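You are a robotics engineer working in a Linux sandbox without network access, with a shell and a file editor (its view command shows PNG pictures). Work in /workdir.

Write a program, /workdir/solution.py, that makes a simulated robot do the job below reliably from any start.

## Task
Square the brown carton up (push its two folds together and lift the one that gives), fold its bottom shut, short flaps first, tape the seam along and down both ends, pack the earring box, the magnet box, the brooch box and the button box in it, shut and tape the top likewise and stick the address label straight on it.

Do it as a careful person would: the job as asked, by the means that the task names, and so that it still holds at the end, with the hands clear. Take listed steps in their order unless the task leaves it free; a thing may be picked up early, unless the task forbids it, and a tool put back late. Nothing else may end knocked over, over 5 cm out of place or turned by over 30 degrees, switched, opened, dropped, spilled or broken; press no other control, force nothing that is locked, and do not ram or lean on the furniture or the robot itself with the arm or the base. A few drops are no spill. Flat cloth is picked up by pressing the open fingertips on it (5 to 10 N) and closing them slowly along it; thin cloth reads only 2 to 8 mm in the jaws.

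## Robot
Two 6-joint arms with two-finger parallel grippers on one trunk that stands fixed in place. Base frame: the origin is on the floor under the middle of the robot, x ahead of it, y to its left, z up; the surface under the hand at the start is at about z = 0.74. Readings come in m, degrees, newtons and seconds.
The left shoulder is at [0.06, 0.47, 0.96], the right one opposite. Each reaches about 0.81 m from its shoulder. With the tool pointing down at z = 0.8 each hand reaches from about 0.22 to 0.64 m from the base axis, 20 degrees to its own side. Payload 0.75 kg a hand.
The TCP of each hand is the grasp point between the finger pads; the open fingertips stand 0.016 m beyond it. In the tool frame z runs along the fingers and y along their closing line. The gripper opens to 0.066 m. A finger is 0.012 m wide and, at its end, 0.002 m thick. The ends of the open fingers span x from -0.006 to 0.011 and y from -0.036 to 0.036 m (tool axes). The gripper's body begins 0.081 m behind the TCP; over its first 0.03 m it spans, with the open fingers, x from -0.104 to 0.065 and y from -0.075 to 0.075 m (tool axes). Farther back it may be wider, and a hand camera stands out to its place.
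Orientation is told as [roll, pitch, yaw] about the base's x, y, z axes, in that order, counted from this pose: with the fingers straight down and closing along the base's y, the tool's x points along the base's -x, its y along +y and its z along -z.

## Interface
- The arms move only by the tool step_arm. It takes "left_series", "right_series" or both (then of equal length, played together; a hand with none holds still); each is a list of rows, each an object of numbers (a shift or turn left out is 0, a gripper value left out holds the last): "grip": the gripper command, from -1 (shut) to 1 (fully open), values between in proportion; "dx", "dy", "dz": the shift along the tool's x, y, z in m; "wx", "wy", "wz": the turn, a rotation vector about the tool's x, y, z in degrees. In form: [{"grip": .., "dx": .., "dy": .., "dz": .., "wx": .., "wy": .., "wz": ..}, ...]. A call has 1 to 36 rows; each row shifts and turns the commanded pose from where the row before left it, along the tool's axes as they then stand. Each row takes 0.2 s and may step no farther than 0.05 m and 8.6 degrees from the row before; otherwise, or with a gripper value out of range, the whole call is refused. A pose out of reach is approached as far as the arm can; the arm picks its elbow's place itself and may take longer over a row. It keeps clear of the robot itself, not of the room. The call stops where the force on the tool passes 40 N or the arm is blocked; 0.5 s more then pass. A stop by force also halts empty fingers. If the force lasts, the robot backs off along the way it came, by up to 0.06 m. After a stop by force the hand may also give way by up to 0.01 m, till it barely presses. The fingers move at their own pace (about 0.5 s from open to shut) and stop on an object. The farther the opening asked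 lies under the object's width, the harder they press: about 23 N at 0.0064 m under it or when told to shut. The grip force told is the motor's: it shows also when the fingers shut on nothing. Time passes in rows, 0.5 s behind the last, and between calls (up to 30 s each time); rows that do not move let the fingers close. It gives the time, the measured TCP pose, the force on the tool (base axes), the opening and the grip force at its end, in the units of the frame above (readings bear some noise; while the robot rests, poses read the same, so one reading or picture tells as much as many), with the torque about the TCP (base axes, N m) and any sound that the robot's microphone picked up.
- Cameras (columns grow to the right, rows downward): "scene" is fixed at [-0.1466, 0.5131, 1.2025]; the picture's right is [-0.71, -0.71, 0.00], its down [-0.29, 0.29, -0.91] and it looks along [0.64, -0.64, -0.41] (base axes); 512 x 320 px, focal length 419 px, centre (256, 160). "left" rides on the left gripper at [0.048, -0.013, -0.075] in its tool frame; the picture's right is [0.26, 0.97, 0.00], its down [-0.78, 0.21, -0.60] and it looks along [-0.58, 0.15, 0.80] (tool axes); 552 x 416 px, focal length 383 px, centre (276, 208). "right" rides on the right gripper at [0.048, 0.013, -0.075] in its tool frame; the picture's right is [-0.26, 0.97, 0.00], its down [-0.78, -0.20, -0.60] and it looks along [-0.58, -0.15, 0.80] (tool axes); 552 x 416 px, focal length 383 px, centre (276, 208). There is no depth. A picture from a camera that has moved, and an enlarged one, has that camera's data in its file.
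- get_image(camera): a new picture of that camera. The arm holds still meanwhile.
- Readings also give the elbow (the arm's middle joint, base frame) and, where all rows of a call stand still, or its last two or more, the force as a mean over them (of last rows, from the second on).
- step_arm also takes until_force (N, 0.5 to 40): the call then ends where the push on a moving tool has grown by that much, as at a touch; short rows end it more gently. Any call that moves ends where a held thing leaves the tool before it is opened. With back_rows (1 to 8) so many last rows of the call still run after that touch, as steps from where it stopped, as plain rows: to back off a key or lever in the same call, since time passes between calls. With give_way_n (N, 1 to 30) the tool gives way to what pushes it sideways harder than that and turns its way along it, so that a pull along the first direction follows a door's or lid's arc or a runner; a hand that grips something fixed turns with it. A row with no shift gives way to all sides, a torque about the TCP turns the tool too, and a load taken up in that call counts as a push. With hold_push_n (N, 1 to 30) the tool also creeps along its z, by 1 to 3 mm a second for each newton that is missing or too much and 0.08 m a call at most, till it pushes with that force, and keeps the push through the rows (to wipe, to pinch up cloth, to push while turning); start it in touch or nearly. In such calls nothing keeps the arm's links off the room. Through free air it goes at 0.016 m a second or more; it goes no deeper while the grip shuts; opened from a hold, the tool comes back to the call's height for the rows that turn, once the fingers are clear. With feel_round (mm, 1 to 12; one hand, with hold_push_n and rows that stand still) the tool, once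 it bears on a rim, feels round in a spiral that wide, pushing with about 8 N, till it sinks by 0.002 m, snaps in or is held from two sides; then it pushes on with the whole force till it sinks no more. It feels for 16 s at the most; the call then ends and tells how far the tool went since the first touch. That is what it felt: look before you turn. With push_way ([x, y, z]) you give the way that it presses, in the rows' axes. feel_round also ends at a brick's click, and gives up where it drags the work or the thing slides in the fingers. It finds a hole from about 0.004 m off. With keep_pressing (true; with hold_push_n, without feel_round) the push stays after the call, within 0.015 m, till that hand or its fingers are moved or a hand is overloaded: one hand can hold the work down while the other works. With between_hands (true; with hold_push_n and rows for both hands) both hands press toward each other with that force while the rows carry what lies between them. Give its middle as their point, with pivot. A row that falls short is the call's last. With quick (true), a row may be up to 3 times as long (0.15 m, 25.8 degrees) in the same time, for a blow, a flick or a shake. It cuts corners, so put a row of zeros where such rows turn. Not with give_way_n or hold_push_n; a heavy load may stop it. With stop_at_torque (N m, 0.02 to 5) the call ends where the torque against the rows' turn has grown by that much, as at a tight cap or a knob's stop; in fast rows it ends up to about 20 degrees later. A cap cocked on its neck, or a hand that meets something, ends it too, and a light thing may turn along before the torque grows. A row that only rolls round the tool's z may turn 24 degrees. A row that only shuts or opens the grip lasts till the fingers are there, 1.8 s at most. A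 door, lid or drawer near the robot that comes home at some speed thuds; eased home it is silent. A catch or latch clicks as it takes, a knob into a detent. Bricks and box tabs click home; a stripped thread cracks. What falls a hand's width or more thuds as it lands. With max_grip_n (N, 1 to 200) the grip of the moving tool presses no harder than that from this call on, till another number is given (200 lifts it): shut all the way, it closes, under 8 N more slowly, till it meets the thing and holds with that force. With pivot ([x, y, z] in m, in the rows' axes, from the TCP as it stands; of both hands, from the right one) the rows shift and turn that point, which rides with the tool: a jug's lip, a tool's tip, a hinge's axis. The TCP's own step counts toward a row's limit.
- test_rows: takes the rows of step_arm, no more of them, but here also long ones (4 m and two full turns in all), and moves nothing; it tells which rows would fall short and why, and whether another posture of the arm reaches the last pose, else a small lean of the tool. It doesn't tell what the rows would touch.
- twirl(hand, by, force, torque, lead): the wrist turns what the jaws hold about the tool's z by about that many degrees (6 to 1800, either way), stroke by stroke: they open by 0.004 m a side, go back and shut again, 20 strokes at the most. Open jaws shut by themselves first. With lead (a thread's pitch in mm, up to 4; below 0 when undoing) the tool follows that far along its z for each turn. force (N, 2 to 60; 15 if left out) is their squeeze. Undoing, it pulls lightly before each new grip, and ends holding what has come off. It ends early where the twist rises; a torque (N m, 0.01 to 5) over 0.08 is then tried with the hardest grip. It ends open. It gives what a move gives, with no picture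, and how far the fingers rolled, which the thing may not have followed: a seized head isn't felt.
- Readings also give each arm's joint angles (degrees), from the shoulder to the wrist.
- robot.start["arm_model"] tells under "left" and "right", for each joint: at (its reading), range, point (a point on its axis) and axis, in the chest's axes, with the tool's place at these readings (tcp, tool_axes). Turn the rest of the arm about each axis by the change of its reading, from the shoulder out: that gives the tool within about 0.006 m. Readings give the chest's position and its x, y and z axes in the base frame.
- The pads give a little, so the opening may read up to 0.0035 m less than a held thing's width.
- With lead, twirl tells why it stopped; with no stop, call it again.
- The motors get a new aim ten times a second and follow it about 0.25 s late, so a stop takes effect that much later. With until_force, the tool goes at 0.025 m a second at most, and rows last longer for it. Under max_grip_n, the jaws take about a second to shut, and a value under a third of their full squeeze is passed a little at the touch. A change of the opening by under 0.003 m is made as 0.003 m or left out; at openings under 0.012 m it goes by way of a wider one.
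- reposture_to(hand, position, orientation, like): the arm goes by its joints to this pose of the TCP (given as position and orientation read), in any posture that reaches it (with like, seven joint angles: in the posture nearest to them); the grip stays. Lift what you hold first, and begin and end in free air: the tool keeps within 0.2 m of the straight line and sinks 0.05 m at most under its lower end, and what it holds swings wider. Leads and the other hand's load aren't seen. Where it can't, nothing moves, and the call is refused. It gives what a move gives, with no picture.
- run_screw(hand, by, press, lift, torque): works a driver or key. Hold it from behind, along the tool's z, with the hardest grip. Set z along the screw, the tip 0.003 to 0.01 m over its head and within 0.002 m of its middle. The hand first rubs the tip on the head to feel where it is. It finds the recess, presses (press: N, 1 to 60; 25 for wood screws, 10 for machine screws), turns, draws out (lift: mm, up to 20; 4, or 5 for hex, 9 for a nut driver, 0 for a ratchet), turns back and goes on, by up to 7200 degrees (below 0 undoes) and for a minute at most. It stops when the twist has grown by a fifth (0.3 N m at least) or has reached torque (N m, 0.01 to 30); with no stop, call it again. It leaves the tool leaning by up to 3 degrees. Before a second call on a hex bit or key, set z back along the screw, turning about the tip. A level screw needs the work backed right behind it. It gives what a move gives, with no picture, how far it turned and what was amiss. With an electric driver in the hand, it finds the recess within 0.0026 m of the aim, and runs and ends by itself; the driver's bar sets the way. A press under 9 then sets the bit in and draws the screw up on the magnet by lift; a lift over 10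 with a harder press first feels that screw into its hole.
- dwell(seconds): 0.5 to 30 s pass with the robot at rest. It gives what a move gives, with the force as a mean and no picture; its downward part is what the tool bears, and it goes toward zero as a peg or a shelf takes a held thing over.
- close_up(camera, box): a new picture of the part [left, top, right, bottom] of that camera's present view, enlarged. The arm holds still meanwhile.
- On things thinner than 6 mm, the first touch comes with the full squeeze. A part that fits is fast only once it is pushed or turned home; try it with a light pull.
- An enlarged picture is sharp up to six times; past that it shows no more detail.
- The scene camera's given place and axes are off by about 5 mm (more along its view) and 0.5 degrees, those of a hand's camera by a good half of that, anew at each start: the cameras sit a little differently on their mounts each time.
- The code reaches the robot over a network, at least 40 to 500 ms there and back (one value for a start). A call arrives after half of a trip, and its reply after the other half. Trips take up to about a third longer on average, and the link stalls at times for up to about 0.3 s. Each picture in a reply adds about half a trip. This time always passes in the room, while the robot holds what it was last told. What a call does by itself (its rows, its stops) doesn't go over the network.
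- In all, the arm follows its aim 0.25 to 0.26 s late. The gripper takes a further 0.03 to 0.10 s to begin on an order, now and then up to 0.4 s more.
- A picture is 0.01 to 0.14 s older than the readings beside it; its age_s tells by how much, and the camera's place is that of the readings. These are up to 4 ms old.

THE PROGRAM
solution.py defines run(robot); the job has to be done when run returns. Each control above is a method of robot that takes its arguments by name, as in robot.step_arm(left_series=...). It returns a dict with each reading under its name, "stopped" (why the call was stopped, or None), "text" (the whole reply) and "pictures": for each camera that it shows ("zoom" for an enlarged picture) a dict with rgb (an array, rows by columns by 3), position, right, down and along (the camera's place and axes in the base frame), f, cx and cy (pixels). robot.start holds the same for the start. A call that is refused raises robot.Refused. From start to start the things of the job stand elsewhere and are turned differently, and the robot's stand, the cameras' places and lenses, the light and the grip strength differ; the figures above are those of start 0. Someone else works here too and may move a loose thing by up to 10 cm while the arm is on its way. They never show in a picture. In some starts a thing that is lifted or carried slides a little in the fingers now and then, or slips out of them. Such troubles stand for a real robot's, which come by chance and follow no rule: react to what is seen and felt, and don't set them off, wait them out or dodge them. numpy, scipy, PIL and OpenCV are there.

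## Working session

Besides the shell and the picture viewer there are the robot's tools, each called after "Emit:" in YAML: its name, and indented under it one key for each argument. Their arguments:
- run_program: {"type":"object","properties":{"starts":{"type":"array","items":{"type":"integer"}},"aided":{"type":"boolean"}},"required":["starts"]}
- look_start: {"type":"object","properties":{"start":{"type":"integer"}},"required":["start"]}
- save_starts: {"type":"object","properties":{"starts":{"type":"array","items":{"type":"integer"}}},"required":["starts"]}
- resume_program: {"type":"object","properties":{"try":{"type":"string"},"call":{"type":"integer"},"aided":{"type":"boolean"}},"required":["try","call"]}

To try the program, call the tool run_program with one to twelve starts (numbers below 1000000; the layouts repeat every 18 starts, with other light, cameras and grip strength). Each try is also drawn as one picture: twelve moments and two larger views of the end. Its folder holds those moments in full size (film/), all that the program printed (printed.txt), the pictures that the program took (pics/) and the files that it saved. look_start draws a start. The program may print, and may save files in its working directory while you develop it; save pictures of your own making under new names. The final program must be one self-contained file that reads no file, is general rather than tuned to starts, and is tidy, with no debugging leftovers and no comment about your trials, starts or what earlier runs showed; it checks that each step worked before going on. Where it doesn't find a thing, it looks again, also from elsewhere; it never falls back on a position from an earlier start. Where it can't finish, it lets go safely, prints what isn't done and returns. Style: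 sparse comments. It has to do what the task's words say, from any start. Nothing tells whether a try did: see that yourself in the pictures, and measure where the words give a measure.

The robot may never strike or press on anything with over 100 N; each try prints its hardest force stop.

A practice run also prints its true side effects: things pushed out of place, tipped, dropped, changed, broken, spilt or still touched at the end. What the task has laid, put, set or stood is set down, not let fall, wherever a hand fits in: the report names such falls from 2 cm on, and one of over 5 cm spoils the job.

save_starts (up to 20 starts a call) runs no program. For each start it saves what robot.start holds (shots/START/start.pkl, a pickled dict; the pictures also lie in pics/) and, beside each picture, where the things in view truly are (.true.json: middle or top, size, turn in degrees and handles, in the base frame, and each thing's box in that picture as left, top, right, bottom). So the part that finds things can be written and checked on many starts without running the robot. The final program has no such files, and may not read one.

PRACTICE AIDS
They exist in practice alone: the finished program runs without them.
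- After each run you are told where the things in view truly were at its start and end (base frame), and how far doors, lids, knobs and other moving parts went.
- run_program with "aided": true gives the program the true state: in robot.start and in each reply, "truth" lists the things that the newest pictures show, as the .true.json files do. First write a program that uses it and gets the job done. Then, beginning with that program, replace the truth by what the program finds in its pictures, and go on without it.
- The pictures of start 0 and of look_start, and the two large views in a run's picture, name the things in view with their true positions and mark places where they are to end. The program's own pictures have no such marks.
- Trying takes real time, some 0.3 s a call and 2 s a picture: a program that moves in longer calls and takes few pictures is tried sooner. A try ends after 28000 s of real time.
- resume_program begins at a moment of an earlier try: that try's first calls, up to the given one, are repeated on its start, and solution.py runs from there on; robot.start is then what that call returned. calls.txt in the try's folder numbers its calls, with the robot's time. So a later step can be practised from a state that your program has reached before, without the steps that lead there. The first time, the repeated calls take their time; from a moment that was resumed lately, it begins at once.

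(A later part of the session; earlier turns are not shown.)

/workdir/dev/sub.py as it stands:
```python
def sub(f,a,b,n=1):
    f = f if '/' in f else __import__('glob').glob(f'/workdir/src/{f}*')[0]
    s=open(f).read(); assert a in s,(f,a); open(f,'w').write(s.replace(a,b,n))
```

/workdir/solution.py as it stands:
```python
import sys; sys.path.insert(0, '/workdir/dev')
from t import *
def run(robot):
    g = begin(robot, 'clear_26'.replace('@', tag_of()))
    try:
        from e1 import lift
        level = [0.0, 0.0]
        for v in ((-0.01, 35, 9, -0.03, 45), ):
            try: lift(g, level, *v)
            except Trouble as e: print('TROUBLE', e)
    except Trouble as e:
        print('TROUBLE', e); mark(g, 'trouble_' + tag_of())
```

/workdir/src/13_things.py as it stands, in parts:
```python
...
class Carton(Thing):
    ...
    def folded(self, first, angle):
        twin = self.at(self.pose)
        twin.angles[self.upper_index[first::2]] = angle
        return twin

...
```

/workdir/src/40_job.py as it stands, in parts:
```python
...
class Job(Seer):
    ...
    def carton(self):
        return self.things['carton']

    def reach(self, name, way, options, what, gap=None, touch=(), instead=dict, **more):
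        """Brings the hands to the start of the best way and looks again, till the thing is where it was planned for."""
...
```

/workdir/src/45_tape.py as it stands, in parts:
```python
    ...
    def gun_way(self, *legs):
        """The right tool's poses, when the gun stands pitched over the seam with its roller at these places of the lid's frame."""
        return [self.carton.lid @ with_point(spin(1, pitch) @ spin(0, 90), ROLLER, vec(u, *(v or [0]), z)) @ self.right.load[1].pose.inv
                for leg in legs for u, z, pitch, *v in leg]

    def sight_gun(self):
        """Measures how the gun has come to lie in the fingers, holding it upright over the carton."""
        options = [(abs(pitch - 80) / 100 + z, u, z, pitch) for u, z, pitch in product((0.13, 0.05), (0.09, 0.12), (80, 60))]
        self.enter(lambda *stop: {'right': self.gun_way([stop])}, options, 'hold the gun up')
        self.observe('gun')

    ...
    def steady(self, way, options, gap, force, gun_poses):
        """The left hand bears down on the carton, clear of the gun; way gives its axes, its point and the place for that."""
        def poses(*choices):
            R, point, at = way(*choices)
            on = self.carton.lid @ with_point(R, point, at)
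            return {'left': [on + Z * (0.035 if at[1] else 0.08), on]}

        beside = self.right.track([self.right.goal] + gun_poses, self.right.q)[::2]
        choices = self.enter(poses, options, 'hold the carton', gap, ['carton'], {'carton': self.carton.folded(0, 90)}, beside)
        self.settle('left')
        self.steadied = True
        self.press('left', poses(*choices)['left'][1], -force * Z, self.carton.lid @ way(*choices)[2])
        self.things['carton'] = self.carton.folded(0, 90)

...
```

```bash
cd /workdir && PYTHONPATH=dev python3 - <<'EOF'
from sub import sub
sub('45', """        around = [(0.005 - end, top + 0.003, 35), (-end - 0.009, 0.01, 31), (-end - 0.006, -0.01, 28)]
        down = [(-end, z, 28) for z in (-0.012, -0.03, -0.045, -0.06, -0.076)]
        away = [(-0.133 - 0.005 * k, 0.011 * k - 0.07, min(31 + 3 * k, 60), -0.009 * k) for k in range(11)]
        self.sight_gun()
        self.reach('carton', lambda: {'right': self.gun_way(start, up, over, first, second, around, down, away)}, [(0,)],
                   'tape the seam', None, ['table'], lambda: {'carton': self.carton.folded(0, 90)})
""", """
        def near_end(pitch):
            return ([(0.005 - end, top + 0.003, 35), (-end - 0.009, 0.01, 32), (-end - 0.006, -0.01, pitch)],
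                    [(-end, z, pitch) for z in (-0.012, -0.03, -0.045, -0.06, -0.076)],
                    [(-0.133 - 0.005 * k, 0.011 * k - 0.07, min(pitch + 3 + 3 * k, 60), -0.009 * k) for k in range(11)])

        self.sight_gun()
        around, down, away = near_end(*self.reach(
            'carton', lambda pitch: {'right': self.gun_way(start, up, over, first, second, *near_end(pitch))},
            [((pitch - 28) / 12, pitch) for pitch in (28, 31, 34, 37)], 'tape the seam', None, ['table'], lambda: {'carton': self.carton.folded(0, 90)}))
""")
sub('45', "max(0.4, self.edge + 0.115) + dx", "max(0.412, self.edge + 0.115) + dx")
EOF
dev/all seal2 seal2 2>&1 | tr '\n' ';' | cut -c1-900; echo; grep -h "tape the seam\|hold the carton" tmp/dry_{0,1,2,3,4,7,9,11,14}.txt | cut -c1-80 | paste - - - | sed 's/hold the carton//g'
```

```text
0: == seal2 337 ok (5s);1: == seal2 325 ok (6s);2: == seal2 312 ok (5s);3: == seal2 327 ok (4s);4: == seal2 328 ok (5s);5: == seal2 315 ok (5s);6: == seal2 338 ok (4s);7: == seal2 357 ok (5s);8: == seal2 304 ok (5s);9: == seal2 353 ok (4s);10: == seal2 350 ok (4s);11: == seal2 342 ok (4s);12: == seal2 322 ok (5s);13: == seal2 321 ok (6s);14: == seal2 348 ok (6s);15: == seal2 311 ok (4s);16: == seal2 294 ok (5s);17: == seal2 329 ok (5s);

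#354 tape the seam: [31] {r: (20, 14)} 0s	#357 : [-0.06, 42] {l: (24, 17)} 0s	#377 : [0, -45, 72, -1] {l: (7, 12)} 0s
#342 tape the seam: [34] {r: (23, 23)} 0s	#345 : [-0.06, 42] {l: (25, 17)} 0s	#365 : [-0.02, -55, 72, -1] {l: (7, 13)} 0s
#329 tape the seam: [34] {r: (22, 21)} 0s	#332 : [-0.07, 42] {l: (26, 23)} 0s	#352 : [-0.02, -55, 72, 1] {l: (8, 12)} 0s
#344 tape the seam: [31] {r: (19, 12)} 0s	#347 : [-0.06, 42] {l: (24, 17)} 0s	#367 : [-0.02, -55, 72, 1] {l: (7, 13)} 0s
#345 tape the seam: [31] {r: (19, 14)} 0s	#348 : [-0.06, 42] {l: (25, 17)} 0s	#368 : [-0.02, -55, 72, -1] {l: (8, 13)} 0s
#374 tape the seam: [31] {r: (20, 13)} 0s	#377 : [-0.07, 42] {l: (26, 18)} 0s	#397 : [-0.02, -55, 72, -1] {l: (7, 13)} 0s
#370 tape the seam: [31] {r: (20, 14)} 0s	#373 : [-0.06, 42] {l: (25, 17)} 0s	#393 : [-0.02, -55, 72, -1] {l: (8, 13)} 0s
#357 tape the seam: [31] {r: (19, 12)} 0s	#360 : [-0.07, 42] {l: (26, 22)} 0s	#380 : [-0.02, -55, 72, 1] {l: (8, 12)} 0s
#365 tape the seam: [31] {r: (19, 14)} 0s	#368 : [-0.06, 42] {l: (25, 17)} 0s	#388 : [-0.02, -55, 72, 1] {l: (8, 12)} 0s
```

```bash
cd /workdir && dev/all seal label 2>&1 | tr '\n' ';' | cut -c1-900; echo; grep -h "tape the seam" tmp/dry_*.txt | cut -d: -f2,3 | cut -c1-24 | paste - - | tr '\n' ';'; dev/go "" "whole(g, hours=2.75)"; cat solution.py
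```

```text
0: == label 412 ok (28s);1: == label 398 ok (20s);2: == label 387 ok (18s);3: == label 402 ok (20s);4: == label 401 ok (26s);5: == label 387 ok (30s);6: == label 411 ok (21s);7: == label 432 ok (18s);8: == label 377 ok (19s);9: == label 426 ok (18s);10: == label 425 ok (23s);11: == label 414 ok (15s);12: == label 395 ok (20s);13: == label 394 ok (18s);14: == label 423 ok (22s);15: == label 384 ok (18s);16: == label 367 ok (25s);17: == label 402 ok (28s);

 [28] {r: (24, 31)} 0s	 [31] {r: (20, 14)} 0s; [28] {r: (23, 31)} 0s	 [34] {r: (23, 23)} 0s; [28] {r: (23, 31)} 0s	 [31] {r: (19, 14)} 0s; [28] {r: (23, 31)} 0s	 [31] {r: (19, 12)} 0s; [28] {r: (23, 31)} 0s	 [31] {r: (20, 14)} 0s; [28] {r: (24, 31)} 0s	 [31] {r: (20, 14)} 0s; [28] {r: (23, 31)} 0s	 [31] {r: (19, 14)} 0s; [28] {r: (23, 31)} 0s	 [31] {r: (19, 14)} 0s; [28] {r: (23, 31)} 0s	 [31] {r: (20, 14)} 0s; [28] {r: (24, 31)} 0s	 [31] {r: (20, 14)} 0s; [28] {r: (23, 31)} 0s	 [34] {r: (22, 21)} 0s; [28] {r: (23, 31)} 0s	 [31] {r: (19, 12)} 0s; [28] {r: (23, 31)} 0s	 [31] {r: (19, 14)} 0s; [28] {r: (24, 31)} 0s	 [31] {r: (20, 14)} 0s; [28] {r: (24, 31)} 0s	 [31] {r: (20, 14)} 0s; [28] {r: (23, 29)} 0s	 [31] {r: (20, 13)} 0s; [28] {r: (23, 31)} 0s	 [31] {r: (19, 13)} 0s; [28] {r: (24, 31)} 0s	 [31] {r: (20, 14)} 0s;import sys; sys.path.insert(0, '/workdir/dev')
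from t import *
def run(robot):
    g = begin(robot, ''.replace('@', tag_of()))
    try:
        whole(g, hours=2.75)
    except Trouble as e:
        print('TROUBLE', e); mark(g, 'trouble_' + tag_of())
```

Emit:
run_program:
  starts: [36,40,43,45,32,30,33,34,19,20,23]
  aided: true

```text
start 36: the program ran to its end; ended at 1973 s after 922 calls; force stops 0; side effects: none; picture: runs/086_start36/film.png
truly, at the start (base frame, m): brown carton middle [0.439, -0.115, 0.742], turned -90.0 degrees; earring box middle [0.343, 0.064, 0.753], turned 35.0 degrees; brown carton inside top [0.397, -0.115, 0.818], turned -90.0 degrees; magnet box middle [0.44, 0.181, 0.755], turned -123.0 degrees; brooch box middle [0.465, 0.056, 0.752], turned 1.0 degrees; button box middle [0.318, 0.231, 0.754], turned -91.0 degrees; address label middle [0.595, 0.182, 0.815], turned -108.0 degrees; label feeder middle [0.62, 0.174, 0.777], turned -108.0 degrees; brown carton left bottom flap middle [0.357, -0.085, 0.748], turned to 0.0 degrees (shut 90.0, open 0.0); brown carton front bottom flap middle [0.353, -0.115, 0.742], turned to 0.0 degrees (shut 90.0, open 0.0); brown carton left wall middle [0.439, -0.085, 0.748], turned to 2.0 degrees (shut 90.0, open 0.0); brown carton back bottom flap middle [0.353, -0.265, 0.751], turned to 0.0 degrees (shut 90.0, open 0.0); brown carton left top flap middle [0.522, -0.085, 0.748], turned to 0.0 degrees (shut 90.0, open 0.0); brown carton right bottom flap middle [0.356, -0.295, 0.744], turned to -0.0 degrees (shut 90.0, open 0.0); brown carton back wall middle [0.439, -0.265, 0.751], turned to 178.0 degrees (shut 90.0, open 0.0); brown carton front top flap middle [0.526, -0.115, 0.742], turned to 0.0 degrees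 (shut 90.0, open 0.0)
truly, at the end (base frame, m): brown carton middle [0.456, -0.086, 0.79], turned -44.0 degrees; address label middle [0.383, -0.167, 0.84], turned -133.0 degrees; brown carton back top flap middle [0.377, -0.171, 0.838], turned to 90.3 degrees (shut 90.0, open 0.0); brown carton back wall middle [0.351, -0.198, 0.79], turned to 90.8 degrees (shut 90.0, open 0.0); brown carton right top flap middle [0.453, -0.19, 0.834], turned to 90.4 degrees (shut 90.0, open 0.0); brown carton right wall middle [0.48, -0.216, 0.79], turned to 89.2 degrees (shut 90.0, open 0.0); brown carton left top flap middle [0.354, -0.094, 0.834], turned to 90.4 degrees (shut 90.0, open 0.0); brown carton front top flap middle [0.429, -0.113, 0.838], turned to 90.3 degrees (shut 90.0, open 0.0); brown carton left wall middle [0.326, -0.068, 0.79], turned to 89.2 degrees (shut 90.0, open 0.0); red tape gun middle [0.513, -0.553, 0.769], turned 12.0 degrees; label feeder middle [0.62, 0.174, 0.777], turned -108.0 degrees
truly, parts that move: brown carton left bottom flap turns from 90 (shut) to 0 (open) degrees: 0 at the start, 0 to 147.9 on the way, 89.7 at the end; brown carton front bottom flap turns from 90 (shut) to 0 (open) degrees: 0 at the start, -0.1 to 90.3 on the way, 90 at the end; brown carton left wall turns from 90 (shut) to 0 (open) degrees: 2 at the start, 2 to 135 on the way, 89.2 at the end; brown carton back bottom flap turns from 90 (shut) to 0 (open) degrees: 0 at the start, 0 to 90.4 on the way, 90 at the end; brown carton left top flap turns from 90 (shut) to 0 (open) degrees: 0 at the start, 0 to 151.6 on the way, 90.4 at the end; brown carton right bottom flap turns from 90 (shut) to 0 (open) degrees: -0 at the start, -0 to 149.4 on the way, 89.7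 at the end; brown carton back wall turns from 90 (shut) to 0 (open) degrees: 178 at the start, 45 to 178 on the way, 90.8 at the end; brown carton front top flap turns from 90 (shut) to 0 (open) degrees: 0 at the start, -72 to 90.5 on the way, 90.3 at the end

start 40: the program ran to its end; ended at 1656 s after 902 calls; force stops 0; side effects: none; picture: runs/086_start40/film.png
truly, at the start (base frame, m): earring box middle [0.385, -0.035, 0.753], turned 159.0 degrees; brown carton inside top [0.441, -0.21, 0.818], turned -113.0 degrees; magnet box middle [0.426, 0.149, 0.755], turned -79.0 degrees; brooch box middle [0.515, -0.047, 0.752], turned 108.0 degrees; button box middle [0.394, 0.244, 0.754], turned 3.0 degrees; address label middle [0.572, 0.095, 0.815], turned -85.0 degrees; brown carton back bottom flap middle [0.342, -0.331, 0.751], turned to 0.0 degrees (shut 90.0, open 0.0); label feeder middle [0.598, 0.097, 0.777], turned -85.0 degrees; brown carton front bottom flap middle [0.4, -0.193, 0.742], turned to 0.0 degrees (shut 90.0, open 0.0); brown carton left bottom flap middle [0.415, -0.166, 0.748], turned to 0.0 degrees (shut 90.0, open 0.0); brown carton right bottom flap middle [0.334, -0.36, 0.744], turned to -0.0 degrees (shut 90.0, open 0.0); brown carton back wall middle [0.422, -0.364, 0.751], turned to 178.0 degrees (shut 90.0, open 0.0); brown carton left wall middle [0.491, -0.198, 0.748], turned to 2.0 degrees (shut 90.0, open 0.0); brown carton right wall middle [0.41, -0.392, 0.744], turned to 2.0 degrees (shut 90.0, open 0.0); toadstool stem middle [0.346, 0.416, 0.768], turned -90.0 degrees; toadstool stem middle [0.394, 0.416, 0.768], turned -90.0 degrees
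truly, at the end (base frame, m): brown carton middle [0.461, -0.088, 0.79], turned -42.0 degrees; address label middle [0.389, -0.172, 0.84], turned -131.0 degrees; toadstool stem middle [0.346, 0.416, 0.768], turned -90.0 degrees; brown carton back top flap middle [0.384, -0.174, 0.838], turned to 90.3 degrees (shut 90.0, open 0.0); brown carton back wall middle [0.359, -0.203, 0.79], turned to 90.2 degrees (shut 90.0, open 0.0); brown carton right top flap middle [0.461, -0.191, 0.834], turned to 90.1 degrees (shut 90.0, open 0.0); brown carton right wall middle [0.49, -0.216, 0.79], turned to 89.8 degrees (shut 90.0, open 0.0); brown carton front top flap middle [0.435, -0.116, 0.838], turned to 90.3 degrees (shut 90.0, open 0.0); toadstool cap middle [0.51, 0.375, 0.749], turned 90.0 degrees; toadstool cap middle [0.51, 0.445, 0.749], turned 90.0 degrees; brown carton left wall middle [0.33, -0.074, 0.79], turned to 89.8 degrees (shut 90.0, open 0.0); chimney pot middle [0.5, 0.545, 0.752], turned 90.0 degrees; cat figure middle [0.559, 0.5, 0.766], turned -96.0 degrees; red tape gun middle [0.513, -0.563, 0.769], turned 2.0 degrees
truly, parts that move: brown carton back bottom flap turns from 90 (shut) to 0 (open) degrees: 0 at the start, 0 to 90.4 on the way, 90 at the end; brown carton front bottom flap turns from 90 (shut) to 0 (open) degrees: 0 at the start, 0 to 90.3 on the way, 90.1 at the end; brown carton left bottom flap turns from 90 (shut) to 0 (open) degrees: 0 at the start, 0 to 145.8 on the way, 89.8 at the end; brown carton right bottom flap turns from 90 (shut) to 0 (open) degrees: -0 at the start, -0 to 146.6 on the way, 89.7 at the end; brown carton back wall turns from 90 (shut) to 0 (open) degrees: 178 at the start, 45 to 178 on the way, 90.2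 at the end; brown carton left wall turns from 90 (shut) to 0 (open) degrees: 2 at the start, 2 to 135 on the way, 89.8 at the end; brown carton right wall turns from 90 (shut) to 0 (open) degrees: 2 at the start, 2 to 135 on the way, 89.8 at the end; brown carton left top flap turns from 90 (shut) to 0 (open) degrees: 0 at the start, 0 to 149.8 on the way, 90.1 at the end

start 43: the program ran to its end; ended at 721 s after 503 calls; force stops 4, the hardest at 40 N; side effects: none; picture: runs/086_start43/film.png
truly, at the start (base frame, m): brown carton middle [0.424, -0.137, 0.742], turned -92.0 degrees; earring box middle [0.3, 0.025, 0.753], turned -105.0 degrees; brown carton inside top [0.382, -0.136, 0.818], turned -92.0 degrees; magnet box middle [0.301, 0.204, 0.755], turned 148.0 degrees; brooch box middle [0.407, 0.068, 0.752], turned -104.0 degrees; button box middle [0.398, 0.2, 0.754], turned 75.0 degrees; address label middle [0.581, 0.086, 0.815], turned -86.0 degrees; brown carton back bottom flap middle [0.332, -0.284, 0.751], turned to 0.0 degrees (shut 90.0, open 0.0); brown carton back wall middle [0.419, -0.287, 0.751], turned to 178.0 degrees (shut 90.0, open 0.0); brown carton front bottom flap middle [0.338, -0.134, 0.742], turned to 0.0 degrees (shut 90.0, open 0.0); brown carton left bottom flap middle [0.343, -0.104, 0.748], turned to 0.0 degrees (shut 90.0, open 0.0); brown carton left wall middle [0.425, -0.107, 0.748], turned to 2.0 degrees (shut 90.0, open 0.0); brown carton right bottom flap middle [0.335, -0.314, 0.744], turned to -0.0 degrees (shut 90.0, open 0.0); brown carton right wall middle [0.418, -0.317, 0.744], turned to 2.0 degrees (shut 90.0, open 0.0); brown carton back top flap middle [0.505, -0.29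, 0.751], turned to 0.0 degrees (shut 90.0, open 0.0); brown carton left top flap middle [0.507, -0.11, 0.748], turned to 0.0 degrees (shut 90.0, open 0.0)
truly, at the end (base frame, m): brown carton middle [0.429, -0.071, 0.742], turned -93.0 degrees; earring box middle [0.24, 0.253, 0.753], turned 150.0 degrees; magnet box middle [0.268, 0.33, 0.755], turned -179.0 degrees; button box middle [0.36, 0.317, 0.754], turned -89.0 degrees; address label middle [0.581, 0.086, 0.815], turned -86.0 degrees; toadstool stem middle [0.296, 0.466, 0.768], turned -90.0 degrees; toadstool stem middle [0.344, 0.466, 0.768], turned -90.0 degrees; brown carton right bottom flap middle [0.341, -0.185, 0.817], turned to -1.3 degrees (shut 90.0, open 0.0); corner log middle [0.296, 0.51, 0.779], turned -90.0 degrees; corner log middle [0.344, 0.51, 0.779], turned -90.0 degrees; brown carton right wall middle [0.424, -0.188, 0.818], turned to 82.3 degrees (shut 90.0, open 0.0); corner log middle [0.296, 0.554, 0.779], turned -90.0 degrees; corner log middle [0.344, 0.554, 0.779], turned -90.0 degrees; brown carton back bottom flap middle [0.342, -0.087, 0.894], turned to -0.5 degrees (shut 90.0, open 0.0); red tape gun middle [0.426, -0.508, 0.769], turned 0.0 degrees; brown carton back wall middle [0.428, -0.091, 0.894], turned to 97.7 degrees (shut 90.0, open 0.0)
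truly, parts that move: brown carton back bottom flap turns from 90 (shut) to 0 (open) degrees: 0 at the start, -0.6 to 0.1 on the way, -0.5 at the end; brown carton back wall turns from 90 (shut) to 0 (open) degrees: 178 at the start, 45 to 178 on the way, 97.7 at the end; brown carton front bottom flap turns from 90 (shut) to 0 (open) degrees: 0 at the start, 0 to 4.2 on the way, 1.2 at the end; brown carton left bottom flap turns from 90 (shut) to 0 (open) degrees: 0 at the start, 0 to 1.6 on the way, 1.3 at the end; brown carton left wall turns from 90 (shut) to 0 (open) degrees: 2 at the start, 2 to 135 on the way, 82.4 at the end; brown carton right bottom flap turns from 90 (shut) to 0 (open) degrees: -0 at the start, -1.4 to -0 on the way, -1.3 at the end; brown carton right wall turns from 90 (shut) to 0 (open) degrees: 2 at the start, 2 to 135 on the way, 82.3 at the end; brown carton back top flap turns from 90 (shut) to 0 (open) degrees: 0 at the start, -24.7 to 0 on the way, -9.2 at the end

start 45: the program ran to its end; ended at 2236 s after 1043 calls; force stops 0; side effects: none; picture: runs/086_start45/film.png
truly, at the start (base frame, m): brown carton middle [0.357, -0.239, 0.742], turned -67.0 degrees; earring box middle [0.388, -0.003, 0.753], turned 129.0 degrees; brown carton inside top [0.318, -0.255, 0.818], turned -67.0 degrees; magnet box middle [0.467, 0.093, 0.755], turned 174.0 degrees; brooch box middle [0.432, 0.183, 0.752], turned -158.0 degrees; button box middle [0.331, 0.109, 0.754], turned 22.0 degrees; address label middle [0.587, 0.109, 0.815], turned -109.0 degrees; brown carton back wall middle [0.415, -0.377, 0.751], turned to 178.0 degrees (shut 90.0, open 0.0); brown carton back top flap middle [0.495, -0.344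, 0.751], turned to 0.0 degrees (shut 90.0, open 0.0); brown carton right wall middle [0.427, -0.405, 0.744], turned to 2.0 degrees (shut 90.0, open 0.0); brown carton right top flap middle [0.503, -0.373, 0.744], turned to -0.0 degrees (shut 90.0, open 0.0); brown carton back bottom flap middle [0.335, -0.41, 0.751], turned to 0.0 degrees (shut 90.0, open 0.0); brown carton right bottom flap middle [0.351, -0.437, 0.744], turned to -0.0 degrees (shut 90.0, open 0.0); brown carton front top flap middle [0.437, -0.205, 0.742], turned to 0.0 degrees (shut 90.0, open 0.0); brown carton left wall middle [0.346, -0.211, 0.748], turned to 2.0 degrees (shut 90.0, open 0.0); brown carton left top flap middle [0.422, -0.179, 0.748], turned to 0.0 degrees (shut 90.0, open 0.0)
truly, at the end (base frame, m): brown carton middle [0.454, -0.072, 0.79], turned -40.0 degrees; address label middle [0.385, -0.159, 0.84], turned -130.0 degrees; brown carton back top flap middle [0.381, -0.162, 0.838], turned to 90.3 degrees (shut 90.0, open 0.0); brown carton back wall middle [0.357, -0.191, 0.79], turned to 90.8 degrees (shut 90.0, open 0.0); brown carton right top flap middle [0.458, -0.176, 0.834], turned to 90.0 degrees (shut 90.0, open 0.0); brown carton left top flap middle [0.353, -0.087, 0.834], turned to 90.0 degrees (shut 90.0, open 0.0); brown carton right wall middle [0.487, -0.2, 0.79], turned to 89.2 degrees (shut 90.0, open 0.0); brown carton front top flap middle [0.429, -0.101, 0.838], turned to 90.2 degrees (shut 90.0, open 0.0); toadstool cap middle [0.509, 0.376, 0.749], turned 90.0 degrees; toadstool cap middle [0.51, 0.445, 0.749], turned 90.0 degrees; brown carton left wall middle [0.323, -0.063, 0.79], turned to 89.2 degrees (shut 90.0, open 0.0); red tape gun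 middle [0.452, -0.58, 0.769], turned 5.0 degrees; cat figure middle [0.56, 0.5, 0.766], turned -96.0 degrees; carton leaflet middle [0.689, -0.253, 0.873], turned -80.0 degrees; cottage lawn middle [0.43, 0.695, 0.748], turned -90.0 degrees
truly, parts that move: brown carton back wall turns from 90 (shut) to 0 (open) degrees: 178 at the start, 45 to 178 on the way, 90.8 at the end; brown carton back top flap turns from 90 (shut) to 0 (open) degrees: 0 at the start, -75.4 to 90.4 on the way, 90.3 at the end; brown carton right wall turns from 90 (shut) to 0 (open) degrees: 2 at the start, 2 to 135 on the way, 89.2 at the end; brown carton right top flap turns from 90 (shut) to 0 (open) degrees: -0 at the start, -0 to 148 on the way, 90 at the end; brown carton back bottom flap turns from 90 (shut) to 0 (open) degrees: 0 at the start, 0 to 90.3 on the way, 90 at the end; brown carton right bottom flap turns from 90 (shut) to 0 (open) degrees: -0 at the start, -0 to 151.4 on the way, 89.7 at the end; brown carton front top flap turns from 90 (shut) to 0 (open) degrees: 0 at the start, -70.4 to 90.4 on the way, 90.2 at the end; brown carton left wall turns from 90 (shut) to 0 (open) degrees: 2 at the start, 2 to 135 on the way, 89.2 at the end

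start 32: the program ran to its end; ended at 1738 s after 878 calls; force stops 0; side effects: none; picture: runs/086_start32/film.png
truly, at the start (base frame, m): brown carton middle [0.414, -0.161, 0.742], turned -85.0 degrees; earring box middle [0.3, 0.119, 0.753], turned 178.0 degrees; brown carton inside top [0.372, -0.165, 0.818], turned -85.0 degrees; magnet box middle [0.315, 0.235, 0.755], turned -115.0 degrees; brooch box middle [0.449, 0.022, 0.752], turned -26.0 degrees; button box middle [0.422, 0.128, 0.754], turned 142.0 degrees; address label middle [0.545, 0.095, 0.815], turned -88.0 degrees; brown carton back wall middle [0.429, -0.31, 0.751], turned to 178.0 degrees (shut 90.0, open 0.0); brown carton back bottom flap middle [0.343, -0.318, 0.751], turned to 0.0 degrees (shut 90.0, open 0.0); brown carton right wall middle [0.431, -0.34, 0.744], turned to 2.0 degrees (shut 90.0, open 0.0); brown carton back top flap middle [0.514, -0.302, 0.751], turned to 0.0 degrees (shut 90.0, open 0.0); brown carton right bottom flap middle [0.349, -0.348, 0.744], turned to -0.0 degrees (shut 90.0, open 0.0); brown carton left wall middle [0.411, -0.131, 0.748], turned to 2.0 degrees (shut 90.0, open 0.0); brown carton front bottom flap middle [0.328, -0.169, 0.742], turned to 0.0 degrees (shut 90.0, open 0.0); brown carton front top flap middle [0.5, -0.153, 0.742], turned to 0.0 degrees (shut 90.0, open 0.0); brown carton left bottom flap middle [0.329, -0.139, 0.748], turned to 0.0 degrees (shut 90.0, open 0.0)
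truly, at the end (base frame, m): brown carton middle [0.457, -0.082, 0.79], turned -42.0 degrees; address label middle [0.538, 0.095, 0.815], turned -88.0 degrees; toadstool stem middle [0.346, 0.416, 0.768], turned -90.0 degrees; brown carton back top flap middle [0.382, -0.17, 0.838], turned to 90.4 degrees (shut 90.0, open 0.0); brown carton back wall middle [0.357, -0.198, 0.79], turned to 91.2 degrees (shut 90.0, open 0.0); brown carton right top flap middle [0.458, -0.186, 0.833], turned to 92.2 degrees (shut 90.0, open 0.0); brown carton left top flap middle [0.356, -0.094, 0.832], turned to 93.8 degrees (shut 90.0, open 0.0); red tape gun middle [0.441, -0.521, 0.769], turned 12.0 degrees; brown carton right wall middle [0.487, -0.211, 0.79], turned to 88.8 degrees (shut 90.0, open 0.0); toadstool cap middle [0.51, 0.375, 0.749], turned 90.0 degrees; brown carton front top flap middle [0.432, -0.11, 0.838], turned to 90.5 degrees (shut 90.0, open 0.0); brown carton back bottom flap middle [0.382, -0.17, 0.742], turned to 90.0 degrees (shut 90.0, open 0.0); toadstool cap middle [0.51, 0.445, 0.749], turned 90.0 degrees; brown carton left wall middle [0.327, -0.069, 0.79], turned to 88.8 degrees (shut 90.0, open 0.0); cat figure middle [0.56, 0.5, 0.766], turned -96.0 degrees; label feeder middle [0.571, 0.096, 0.777], turned -87.0 degrees
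truly, parts that move: brown carton back wall turns from 90 (shut) to 0 (open) degrees: 178 at the start, 45 to 178 on the way, 91.2 at the end; brown carton back bottom flap turns from 90 (shut) to 0 (open) degrees: 0 at the start, 0 to 90.4 on the way, 90 at the end; brown carton right wall turns from 90 (shut) to 0 (open) degrees: 2 at the start, 2 to 135 on the way, 88.8 at the end; brown carton back top flap turns from 90 (shut) to 0 (open) degrees: 0 at the start, -74.1 to 90.5 on the way, 90.4 at the end; brown carton right bottom flap turns from 90 (shut) to 0 (open) degrees: -0 at the start, -0 to 149 on the way, 89.7 at the end; brown carton left wall turns from 90 (shut) to 0 (open) degrees: 2 at the start, 2 to 135 on the way, 88.8 at the end; brown carton front bottom flap turns from 90 (shut) to 0 (open) degrees: 0 at the start, -0.1 to 90.3 on the way, 90 at the end; brown carton front top flap turns from 90 (shut) to 0 (open) degrees: 0 at the start, -71.2 to 90.6 on the way, 90.5 at the end

start 30: the program ran to its end; ended at 1975 s after 965 calls; force stops 0; side effects: none; picture: runs/086_start30/film.png
truly, at the start (base frame, m): brown carton middle [0.374, -0.123, 0.742], turned -82.0 degrees; earring box middle [0.315, 0.07, 0.753], turned -178.0 degrees; brown carton inside top [0.332, -0.129, 0.818], turned -82.0 degrees; magnet box middle [0.425, 0.1, 0.755], turned -18.0 degrees; brooch box middle [0.524, 0.058, 0.752], turned -79.0 degrees; button box middle [0.386, 0.203, 0.754], turned -86.0 degrees; address label middle [0.552, 0.201, 0.815], turned -105.0 degrees; brown carton left bottom flap middle [0.289, -0.104, 0.748], turned to 0.0 degrees (shut 90.0, open 0.0); brown carton left wall middle [0.37, -0.094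, 0.748], turned to 2.0 degrees (shut 90.0, open 0.0); brown carton front bottom flap middle [0.289, -0.135, 0.742], turned to 0.0 degrees (shut 90.0, open 0.0); brown carton left top flap middle [0.452, -0.083, 0.748], turned to 0.0 degrees (shut 90.0, open 0.0); brown carton back bottom flap middle [0.308, -0.283, 0.751], turned to 0.0 degrees (shut 90.0, open 0.0); brown carton back wall middle [0.394, -0.272, 0.751], turned to 178.0 degrees (shut 90.0, open 0.0); brown carton front top flap middle [0.46, -0.112, 0.742], turned to 0.0 degrees (shut 90.0, open 0.0); brown carton back top flap middle [0.48, -0.261, 0.751], turned to 0.0 degrees (shut 90.0, open 0.0); carton leaflet middle [0.7, -0.11, 0.873], turned -93.0 degrees
truly, at the end (base frame, m): brown carton middle [0.459, -0.081, 0.79], turned -43.0 degrees; address label middle [0.384, -0.164, 0.84], turned -133.0 degrees; toadstool stem middle [0.346, 0.466, 0.768], turned -90.0 degrees; brown carton back top flap middle [0.383, -0.168, 0.838], turned to 90.3 degrees (shut 90.0, open 0.0); corner log middle [0.346, 0.51, 0.779], turned -90.0 degrees; toadstool stem middle [0.394, 0.466, 0.768], turned -90.0 degrees; brown carton back wall middle [0.357, -0.195, 0.79], turned to 91.7 degrees (shut 90.0, open 0.0); corner log middle [0.394, 0.51, 0.779], turned -90.0 degrees; brown carton right top flap middle [0.457, -0.186, 0.834], turned to 90.0 degrees (shut 90.0, open 0.0); corner log middle [0.346, 0.554, 0.779], turned -90.0 degrees; corner log middle [0.394, 0.554, 0.779], turned -90.0 degrees; brown carton right wall middle [0.486, -0.211, 0.79], turned to 88.3 degrees (shut 90.0, open 0.0); brown carton left top flap middle [0.358, -0.09, 0.834], turned to 90.0 degrees (shut 90.0, open 0.0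); brown carton front top flap middle [0.433, -0.108, 0.838], turned to 90.2 degrees (shut 90.0, open 0.0); toadstool cap middle [0.51, 0.425, 0.749], turned 90.0 degrees; toadstool cap middle [0.51, 0.495, 0.749], turned 90.0 degrees
truly, parts that move: brown carton left bottom flap turns from 90 (shut) to 0 (open) degrees: 0 at the start, 0 to 154.6 on the way, 89.7 at the end; brown carton left wall turns from 90 (shut) to 0 (open) degrees: 2 at the start, 2 to 135 on the way, 88.3 at the end; brown carton front bottom flap turns from 90 (shut) to 0 (open) degrees: 0 at the start, -0.1 to 90.4 on the way, 90 at the end; brown carton left top flap turns from 90 (shut) to 0 (open) degrees: 0 at the start, 0 to 147.3 on the way, 90 at the end; brown carton back bottom flap turns from 90 (shut) to 0 (open) degrees: 0 at the start, 0 to 90.4 on the way, 90.1 at the end; brown carton back wall turns from 90 (shut) to 0 (open) degrees: 178 at the start, 45 to 178 on the way, 91.7 at the end; brown carton front top flap turns from 90 (shut) to 0 (open) degrees: 0 at the start, -74 to 90.3 on the way, 90.2 at the end; brown carton back top flap turns from 90 (shut) to 0 (open) degrees: 0 at the start, -73.3 to 90.3 on the way, 90.3 at the end

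start 33: the program ran to its end; ended at 2020 s after 895 calls; force stops 0; side effects: none; picture: runs/086_start33/film.png
truly, at the start (base frame, m): brown carton middle [0.48, -0.061, 0.742], turned -90.0 degrees; earring box middle [0.337, 0.339, 0.753], turned 143.0 degrees; brown carton inside top [0.438, -0.061, 0.818], turned -90.0 degrees; magnet box middle [0.482, 0.235, 0.755], turned 79.0 degrees; brooch box middle [0.4, 0.157, 0.752], turned -179.0 degrees; button box middle [0.498, 0.111, 0.754], turned 36.0 degrees; address label middle [0.62, 0.194, 0.815], turned -90.0 degrees; brown carton left bottom flap middle [0.398, -0.031, 0.748], turned to 0.0 degrees (shut 90.0, open 0.0); brown carton front bottom flap middle [0.394, -0.061, 0.742], turned to 0.0 degrees (shut 90.0, open 0.0); brown carton back bottom flap middle [0.394, -0.211, 0.751], turned to 0.0 degrees (shut 90.0, open 0.0); brown carton left wall middle [0.48, -0.031, 0.748], turned to 2.0 degrees (shut 90.0, open 0.0); label feeder middle [0.646, 0.194, 0.777], turned -90.0 degrees; brown carton back wall middle [0.48, -0.211, 0.751], turned to 178.0 degrees (shut 90.0, open 0.0); brown carton left top flap middle [0.562, -0.031, 0.748], turned to 0.0 degrees (shut 90.0, open 0.0); toadstool stem middle [0.396, 0.516, 0.768], turned -90.0 degrees; toadstool stem middle [0.444, 0.516, 0.768], turned -90.0 degrees
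truly, at the end (base frame, m): brown carton middle [0.468, -0.09, 0.79], turned -45.0 degrees; address label middle [0.392, -0.17, 0.84], turned -135.0 degrees; brown carton back top flap middle [0.391, -0.176, 0.838], turned to 90.3 degrees (shut 90.0, open 0.0); brown carton back wall middle [0.364, -0.203, 0.79], turned to 92.1 degrees (shut 90.0, open 0.0); brown carton right top flap middle [0.464, -0.196, 0.834], turned to 90.0 degrees (shut 90.0, open 0.0); toadstool stem middle [0.396, 0.516, 0.768], turned -90.0 degrees; corner log middle [0.396, 0.56, 0.779], turned -90.0 degrees; toadstool stem middle [0.444, 0.516, 0.768], turned -90.0 degrees; brown carton left top flap middle [0.368, -0.098, 0.834], turned to 90.0 degrees (shut 90.0, open 0.0); brown carton right wall middle [0.492, -0.222, 0.79], turned to 87.9 degrees (shut 90.0, open 0.0); brown carton front top flap middle [0.441, -0.117, 0.838], turned to 90.2 degrees (shut 90.0, open 0.0); corner log middle [0.444, 0.56, 0.779], turned -90.0 degrees; corner log middle [0.396, 0.604, 0.779], turned -90.0 degrees; corner log middle [0.444, 0.604, 0.779], turned -90.0 degrees; red tape gun middle [0.515, -0.493, 0.769], turned 11.0 degrees; brown carton left wall middle [0.34, -0.072, 0.79], turned to 87.9 degrees (shut 90.0, open 0.0)
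truly, parts that move: brown carton left bottom flap turns from 90 (shut) to 0 (open) degrees: 0 at the start, 0 to 151.9 on the way, 89.7 at the end; brown carton front bottom flap turns from 90 (shut) to 0 (open) degrees: 0 at the start, 0 to 90.3 on the way, 90 at the end; brown carton back bottom flap turns from 90 (shut) to 0 (open) degrees: 0 at the start, 0 to 90.4 on the way, 90 at the end; brown carton left wall turns from 90 (shut) to 0 (open) degrees: 2 at the start, 2 to 135 on the way, 87.9 at the end; brown carton back wall turns from 90 (shut) to 0 (open) degrees: 178 at the start, 45 to 178 on the way, 92.1 at the end; brown carton left top flap turns from 90 (shut) to 0 (open) degrees: 0 at the start, 0 to 147 on the way, 90 at the end; brown carton front top flap turns from 90 (shut) to 0 (open) degrees: 0 at the start, -72.8 to 90.4 on the way, 90.2 at the end; brown carton back top flap turns from 90 (shut) to 0 (open) degrees: 0 at the start, -72.8 to 90.3 on the way, 90.3 at the end

start 34: the program ran to its end; ended at 1373 s after 801 calls; force stops 0; side effects: none; picture: runs/086_start34/film.png
truly, at the start (base frame, m): brown carton middle [0.379, -0.086, 0.742], turned -97.0 degrees; earring box middle [0.35, 0.101, 0.753], turned 33.0 degrees; brown carton inside top [0.337, -0.081, 0.818], turned -97.0 degrees; magnet box middle [0.327, 0.217, 0.755], turned -82.0 degrees; brooch box middle [0.47, 0.165, 0.752], turned 54.0 degrees; button box middle [0.446, 0.275, 0.754], turned -67.0 degrees; address label middle [0.59, 0.217, 0.815], turned -108.0 degrees; brown carton left bottom flap middle [0.3, -0.046, 0.748], turned to 0.0 degrees (shut 90.0, open 0.0); brown carton front bottom flap middle [0.293,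 -0.075, 0.742], turned to 0.0 degrees (shut 90.0, open 0.0); brown carton left wall middle [0.382, -0.056, 0.748], turned to 2.0 degrees (shut 90.0, open 0.0); brown carton back bottom flap middle [0.274, -0.224, 0.751], turned to 0.0 degrees (shut 90.0, open 0.0); brown carton back wall middle [0.36, -0.235, 0.751], turned to 178.0 degrees (shut 90.0, open 0.0); brown carton left top flap middle [0.464, -0.066, 0.748], turned to 0.0 degrees (shut 90.0, open 0.0); brown carton front top flap middle [0.464, -0.097, 0.742], turned to 0.0 degrees (shut 90.0, open 0.0); brown carton back top flap middle [0.446, -0.245, 0.751], turned to 0.0 degrees (shut 90.0, open 0.0); label feeder middle [0.615, 0.209, 0.777], turned -108.0 degrees
truly, at the end (base frame, m): brown carton middle [0.46, -0.073, 0.79], turned -42.0 degrees; address label middle [0.385, -0.155, 0.84], turned -132.0 degrees; brown carton back top flap middle [0.384, -0.159, 0.838], turned to 90.3 degrees (shut 90.0, open 0.0); brown carton back wall middle [0.359, -0.188, 0.79], turned to 90.7 degrees (shut 90.0, open 0.0); brown carton right top flap middle [0.46, -0.176, 0.834], turned to 90.0 degrees (shut 90.0, open 0.0); red tape gun middle [0.438, -0.487, 0.769], turned 16.0 degrees; brown carton left top flap middle [0.359, -0.084, 0.834], turned to 90.0 degrees (shut 90.0, open 0.0); brown carton right wall middle [0.489, -0.202, 0.79], turned to 89.3 degrees (shut 90.0, open 0.0); brown carton front top flap middle [0.435, -0.101, 0.838], turned to 90.2 degrees (shut 90.0, open 0.0); brown carton left wall middle [0.33, -0.059, 0.79], turned to 89.3 degrees (shut 90.0, open 0.0); label feeder middle [0.615, 0.209, 0.777], turned -108.0 degrees
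truly, parts that move: brown carton left bottom flap turns from 90 (shut) to 0 (open) degrees: 0 at the start, 0 to 149.1 on the way, 89.7 at the end; brown carton front bottom flap turns from 90 (shut) to 0 (open) degrees: 0 at the start, -0.1 to 90.4 on the way, 90 at the end; brown carton left wall turns from 90 (shut) to 0 (open) degrees: 2 at the start, 2 to 135 on the way, 89.3 at the end; brown carton back bottom flap turns from 90 (shut) to 0 (open) degrees: 0 at the start, 0 to 90.4 on the way, 90 at the end; brown carton back wall turns from 90 (shut) to 0 (open) degrees: 178 at the start, 45 to 178 on the way, 90.7 at the end; brown carton left top flap turns from 90 (shut) to 0 (open) degrees: 0 at the start, 0 to 146.7 on the way, 90 at the end; brown carton front top flap turns from 90 (shut) to 0 (open) degrees: 0 at the start, -69.7 to 90.3 on the way, 90.2 at the end; brown carton back top flap turns from 90 (shut) to 0 (open) degrees: 0 at the start, -74.8 to 90.3 on the way, 90.3 at the end

start 19: the program ran to its end; ended at 1445 s after 804 calls; force stops 0; side effects: none; picture: runs/086_start19/film.png
truly, at the start (base frame, m): brown carton middle [0.426, -0.021, 0.742], turned -97.0 degrees; earring box middle [0.309, 0.33, 0.753], turned -161.0 degrees; brown carton inside top [0.384, -0.016, 0.818], turned -97.0 degrees; magnet box middle [0.36, 0.175, 0.755], turned -72.0 degrees; brooch box middle [0.467, 0.209, 0.752], turned 169.0 degrees; button box middle [0.445, 0.319, 0.754], turned 4.0 degrees; address label middle [0.567, 0.21, 0.815], turned -76.0 degrees; brown carton back bottom flap middle [0.323, -0.16, 0.751], turned to 0.0 degrees (shut 90.0, open 0.0); brown carton front bottom flap middle [0.34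, -0.011, 0.742], turned to 0.0 degrees (shut 90.0, open 0.0); brown carton back wall middle [0.409, -0.17, 0.751], turned to 178.0 degrees (shut 90.0, open 0.0); brown carton left bottom flap middle [0.348, 0.018, 0.748], turned to 0.0 degrees (shut 90.0, open 0.0); brown carton left wall middle [0.43, 0.009, 0.748], turned to 2.0 degrees (shut 90.0, open 0.0); brown carton back top flap middle [0.495, -0.18, 0.751], turned to 0.0 degrees (shut 90.0, open 0.0); brown carton front top flap middle [0.512, -0.031, 0.742], turned to 0.0 degrees (shut 90.0, open 0.0); brown carton left top flap middle [0.511, -0.001, 0.748], turned to 0.0 degrees (shut 90.0, open 0.0); toadstool stem middle [0.394, 0.566, 0.768], turned -90.0 degrees
truly, at the end (base frame, m): brown carton middle [0.461, -0.071, 0.79], turned -41.0 degrees; address label middle [0.387, -0.154, 0.84], turned -132.0 degrees; brown carton back top flap middle [0.387, -0.16, 0.838], turned to 90.3 degrees (shut 90.0, open 0.0); brown carton back wall middle [0.362, -0.189, 0.79], turned to 90.9 degrees (shut 90.0, open 0.0); brown carton right top flap middle [0.463, -0.175, 0.834], turned to 90.0 degrees (shut 90.0, open 0.0); brown carton left top flap middle [0.36, -0.085, 0.834], turned to 90.0 degrees (shut 90.0, open 0.0); brown carton right wall middle [0.492, -0.2, 0.79], turned to 89.1 degrees (shut 90.0, open 0.0); brown carton front top flap middle [0.436, -0.1, 0.838], turned to 90.2 degrees (shut 90.0, open 0.0); red tape gun middle [0.495, -0.437, 0.769], turned 17.0 degrees; brown carton back bottom flap middle [0.387, -0.16, 0.742], turned to 90.0 degrees (shut 90.0, open 0.0); brown carton left wall middle [0.33, -0.06, 0.79], turned to 89.1 degrees (shut 90.0, open 0.0); brown carton left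 bottom flap middle [0.36, -0.085, 0.745], turned to 89.7 degrees (shut 90.0, open 0.0); brown carton front bottom flap middle [0.436, -0.1, 0.742], turned to 90.0 degrees (shut 90.0, open 0.0); label feeder middle [0.593, 0.216, 0.777], turned -76.0 degrees
truly, parts that move: brown carton back bottom flap turns from 90 (shut) to 0 (open) degrees: 0 at the start, 0 to 90.3 on the way, 90 at the end; brown carton front bottom flap turns from 90 (shut) to 0 (open) degrees: 0 at the start, -0.1 to 90.3 on the way, 90 at the end; brown carton back wall turns from 90 (shut) to 0 (open) degrees: 178 at the start, 45 to 178 on the way, 90.9 at the end; brown carton left bottom flap turns from 90 (shut) to 0 (open) degrees: 0 at the start, 0 to 145 on the way, 89.7 at the end; brown carton left wall turns from 90 (shut) to 0 (open) degrees: 2 at the start, 2 to 135 on the way, 89.1 at the end; brown carton back top flap turns from 90 (shut) to 0 (open) degrees: 0 at the start, -73.1 to 90.3 on the way, 90.3 at the end; brown carton front top flap turns from 90 (shut) to 0 (open) degrees: 0 at the start, -72.9 to 90.4 on the way, 90.2 at the end; brown carton left top flap turns from 90 (shut) to 0 (open) degrees: 0 at the start, 0 to 147.4 on the way, 90 at the end

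start 20: the program ran to its end; ended at 2629 s after 1196 calls; force stops 0; side effects: none; picture: runs/086_start20/film.png
truly, at the start (base frame, m): brown carton middle [0.43, -0.161, 0.742], turned -90.0 degrees; earring box middle [0.305, 0.08, 0.753], turned -69.0 degrees; brown carton inside top [0.388, -0.161, 0.818], turned -90.0 degrees; magnet box middle [0.344, 0.245, 0.755], turned -152.0 degrees; brooch box middle [0.425, 0.039, 0.752], turned -92.0 degrees; button box middle [0.462, 0.209, 0.754], turned 41.0 degrees; address label middle [0.57, 0.094, 0.815], turned -90.0 degrees; brown carton left bottom flap middle [0.348, -0.131, 0.748], turned to 0.0 degrees (shut 90.0, open 0.0); brown carton front bottom flap middle [0.344, -0.161, 0.742], turned to 0.0 degrees (shut 90.0, open 0.0); brown carton left wall middle [0.43, -0.131, 0.748], turned to 2.0 degrees (shut 90.0, open 0.0); brown carton back bottom flap middle [0.344, -0.311, 0.751], turned to 0.0 degrees (shut 90.0, open 0.0); brown carton left top flap middle [0.512, -0.131, 0.748], turned to 0.0 degrees (shut 90.0, open 0.0); label feeder middle [0.596, 0.094, 0.777], turned -90.0 degrees; brown carton back wall middle [0.43, -0.311, 0.751], turned to 178.0 degrees (shut 90.0, open 0.0); brown carton front top flap middle [0.516, -0.161, 0.742], turned to 0.0 degrees (shut 90.0, open 0.0); brown carton right bottom flap middle [0.348, -0.341, 0.744], turned to -0.0 degrees (shut 90.0, open 0.0)
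truly, at the end (base frame, m): brown carton middle [0.472, -0.075, 0.79], turned -39.0 degrees; address label middle [0.57, 0.094, 0.815], turned -90.0 degrees; corner log middle [0.346, 0.46, 0.779], turned -90.0 degrees; toadstool stem middle [0.346, 0.416, 0.768], turned -90.0 degrees; brown carton back top flap middle [0.4, -0.166, 0.838], turned to 90.2 degrees (shut 90.0, open 0.0); corner log middle [0.394, 0.46, 0.779], turned -90.0 degrees; toadstool stem middle [0.394, 0.416, 0.768], turned -90.0 degrees; corner log middle [0.346, 0.504, 0.779], turned -90.0 degrees; brown carton back wall middle [0.376, -0.195, 0.79], turned to 90.7 degrees (shut 90.0, open 0.0); corner log middle [0.394, 0.504, 0.779], turned -90.0 degrees; brown carton right top flap middle [0.477, -0.179, 0.834], turned to 90.0 degrees (shut 90.0, open 0.0); brown carton left top flap middle [0.371, -0.092, 0.834], turned to 90.0 degrees (shut 90.0, open 0.0); brown carton right wall middle [0.507, -0.203, 0.79], turned to 89.3 degrees (shut 90.0, open 0.0); brown carton front top flap middle [0.448, -0.105, 0.838], turned to 90.3 degrees (shut 90.0, open 0.0); brown carton back bottom flap middle [0.4, -0.166, 0.742], turned to 90.0 degrees (shut 90.0, open 0.0); toadstool cap middle [0.51, 0.375, 0.749], turned 90.0 degrees
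truly, parts that move: brown carton left bottom flap turns from 90 (shut) to 0 (open) degrees: 0 at the start, 0 to 148.9 on the way, 89.7 at the end; brown carton front bottom flap turns from 90 (shut) to 0 (open) degrees: 0 at the start, -0.1 to 90.3 on the way, 90.1 at the end; brown carton left wall turns from 90 (shut) to 0 (open) degrees: 2 at the start, 2 to 135 on the way, 89.3 at the end; brown carton back bottom flap turns from 90 (shut) to 0 (open) degrees: 0 at the start, 0 to 90.3 on the way, 90 at the end; brown carton left top flap turns from 90 (shut) to 0 (open) degrees: 0 at the start, 0 to 146.8 on the way, 90 at the end; brown carton back wall turns from 90 (shut) to 0 (open) degrees: 178 at the start, 45 to 178 on the way, 90.7 at the end; brown carton front top flap turns from 90 (shut) to 0 (open) degrees: 0 at the start, -72.9 to 90.4 on the way, 90.3 at the end; brown carton right bottom flap turns from 90 (shut) to 0 (open) degrees: -0 at the start, -0 to 144.6 on the way, 89.7 at the end

start 23: the program ran to its end; ended at 459 s after 248 calls; force stops 0; side effects: none; picture: runs/086_start23/film.png
truly, at the start (base frame, m): brown carton middle [0.456, -0.104, 0.742], turned -86.0 degrees; earring box middle [0.369, 0.283, 0.753], turned -91.0 degrees; brown carton inside top [0.414, -0.107, 0.818], turned -86.0 degrees; magnet box middle [0.487, 0.08, 0.755], turned 148.0 degrees; brooch box middle [0.381, 0.07, 0.752], turned 163.0 degrees; button box middle [0.46, 0.252, 0.754], turned -63.0 degrees; address label middle [0.665, 0.211, 0.815], turned -82.0 degrees; brown carton left bottom flap middle [0.372, -0.079, 0.748], turned to 0.0 degrees (shut 90.0, open 0.0); brown carton front bottom flap middle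 [0.37, -0.109, 0.742], turned to 0.0 degrees (shut 90.0, open 0.0); brown carton left wall middle [0.455, -0.074, 0.748], turned to 2.0 degrees (shut 90.0, open 0.0); brown carton back bottom flap middle [0.38, -0.259, 0.751], turned to 0.0 degrees (shut 90.0, open 0.0); brown carton left top flap middle [0.537, -0.069, 0.748], turned to 0.0 degrees (shut 90.0, open 0.0); brown carton back wall middle [0.466, -0.254, 0.751], turned to 178.0 degrees (shut 90.0, open 0.0); brown carton right bottom flap middle [0.386, -0.289, 0.744], turned to -0.0 degrees (shut 90.0, open 0.0); brown carton front top flap middle [0.543, -0.098, 0.742], turned to 0.0 degrees (shut 90.0, open 0.0); brown carton right wall middle [0.468, -0.284, 0.744], turned to 2.0 degrees (shut 90.0, open 0.0)
truly, at the end (base frame, m): brown carton middle [0.464, -0.101, 0.742], turned -87.0 degrees; earring box middle [0.369, 0.283, 0.753], turned -91.0 degrees; magnet box middle [0.542, 0.306, 0.755], turned -151.0 degrees; brooch box middle [0.381, 0.07, 0.752], turned 163.0 degrees; button box middle [0.432, 0.31, 0.754], turned -106.0 degrees; address label middle [0.665, 0.211, 0.815], turned -82.0 degrees; brown carton right bottom flap middle [0.387, -0.216, 0.818], turned to -0.0 degrees (shut 90.0, open 0.0); brown carton back bottom flap middle [0.379, -0.114, 0.895], turned to 0.0 degrees (shut 90.0, open 0.0); brown carton right wall middle [0.47, -0.213, 0.818], turned to 86.5 degrees (shut 90.0, open 0.0); toadstool stem middle [0.396, 0.516, 0.768], turned -90.0 degrees; corner log middle [0.396, 0.56, 0.779], turned -90.0 degrees; brown carton back wall middle [0.465, -0.11, 0.895], turned to 93.5 degrees (shut 90.0, open 0.0); toadstool stem middle [0.444, 0.516, 0.768], turned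 -90.0 degrees; corner log middle [0.444, 0.56, 0.779], turned -90.0 degrees; brown carton right top flap middle [0.552, -0.209, 0.818], turned to 0.0 degrees (shut 90.0, open 0.0); corner log middle [0.444, 0.604, 0.779], turned -90.0 degrees
truly, parts that move: brown carton left bottom flap turns from 90 (shut) to 0 (open) degrees: 0 at the start, 0 to 0.1 on the way, 0.1 at the end; brown carton front bottom flap turns from 90 (shut) to 0 (open) degrees: 0 at the start, 0 to 1.3 on the way, 1.3 at the end; brown carton left wall turns from 90 (shut) to 0 (open) degrees: 2 at the start, 2 to 135 on the way, 86.5 at the end; brown carton back bottom flap turns from 90 (shut) to 0 (open) degrees: 0 at the start, 0 to 0 on the way, 0 at the end; brown carton left top flap turns from 90 (shut) to 0 (open) degrees: 0 at the start, 0 to 0 on the way, -0 at the end; brown carton back wall turns from 90 (shut) to 0 (open) degrees: 178 at the start, 45 to 178 on the way, 93.5 at the end; brown carton right bottom flap turns from 90 (shut) to 0 (open) degrees: -0 at the start, -0 to -0 on the way, -0 at the end; brown carton front top flap turns from 90 (shut) to 0 (open) degrees: 0 at the start, 0 to 0 on the way, 0 at the end
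```

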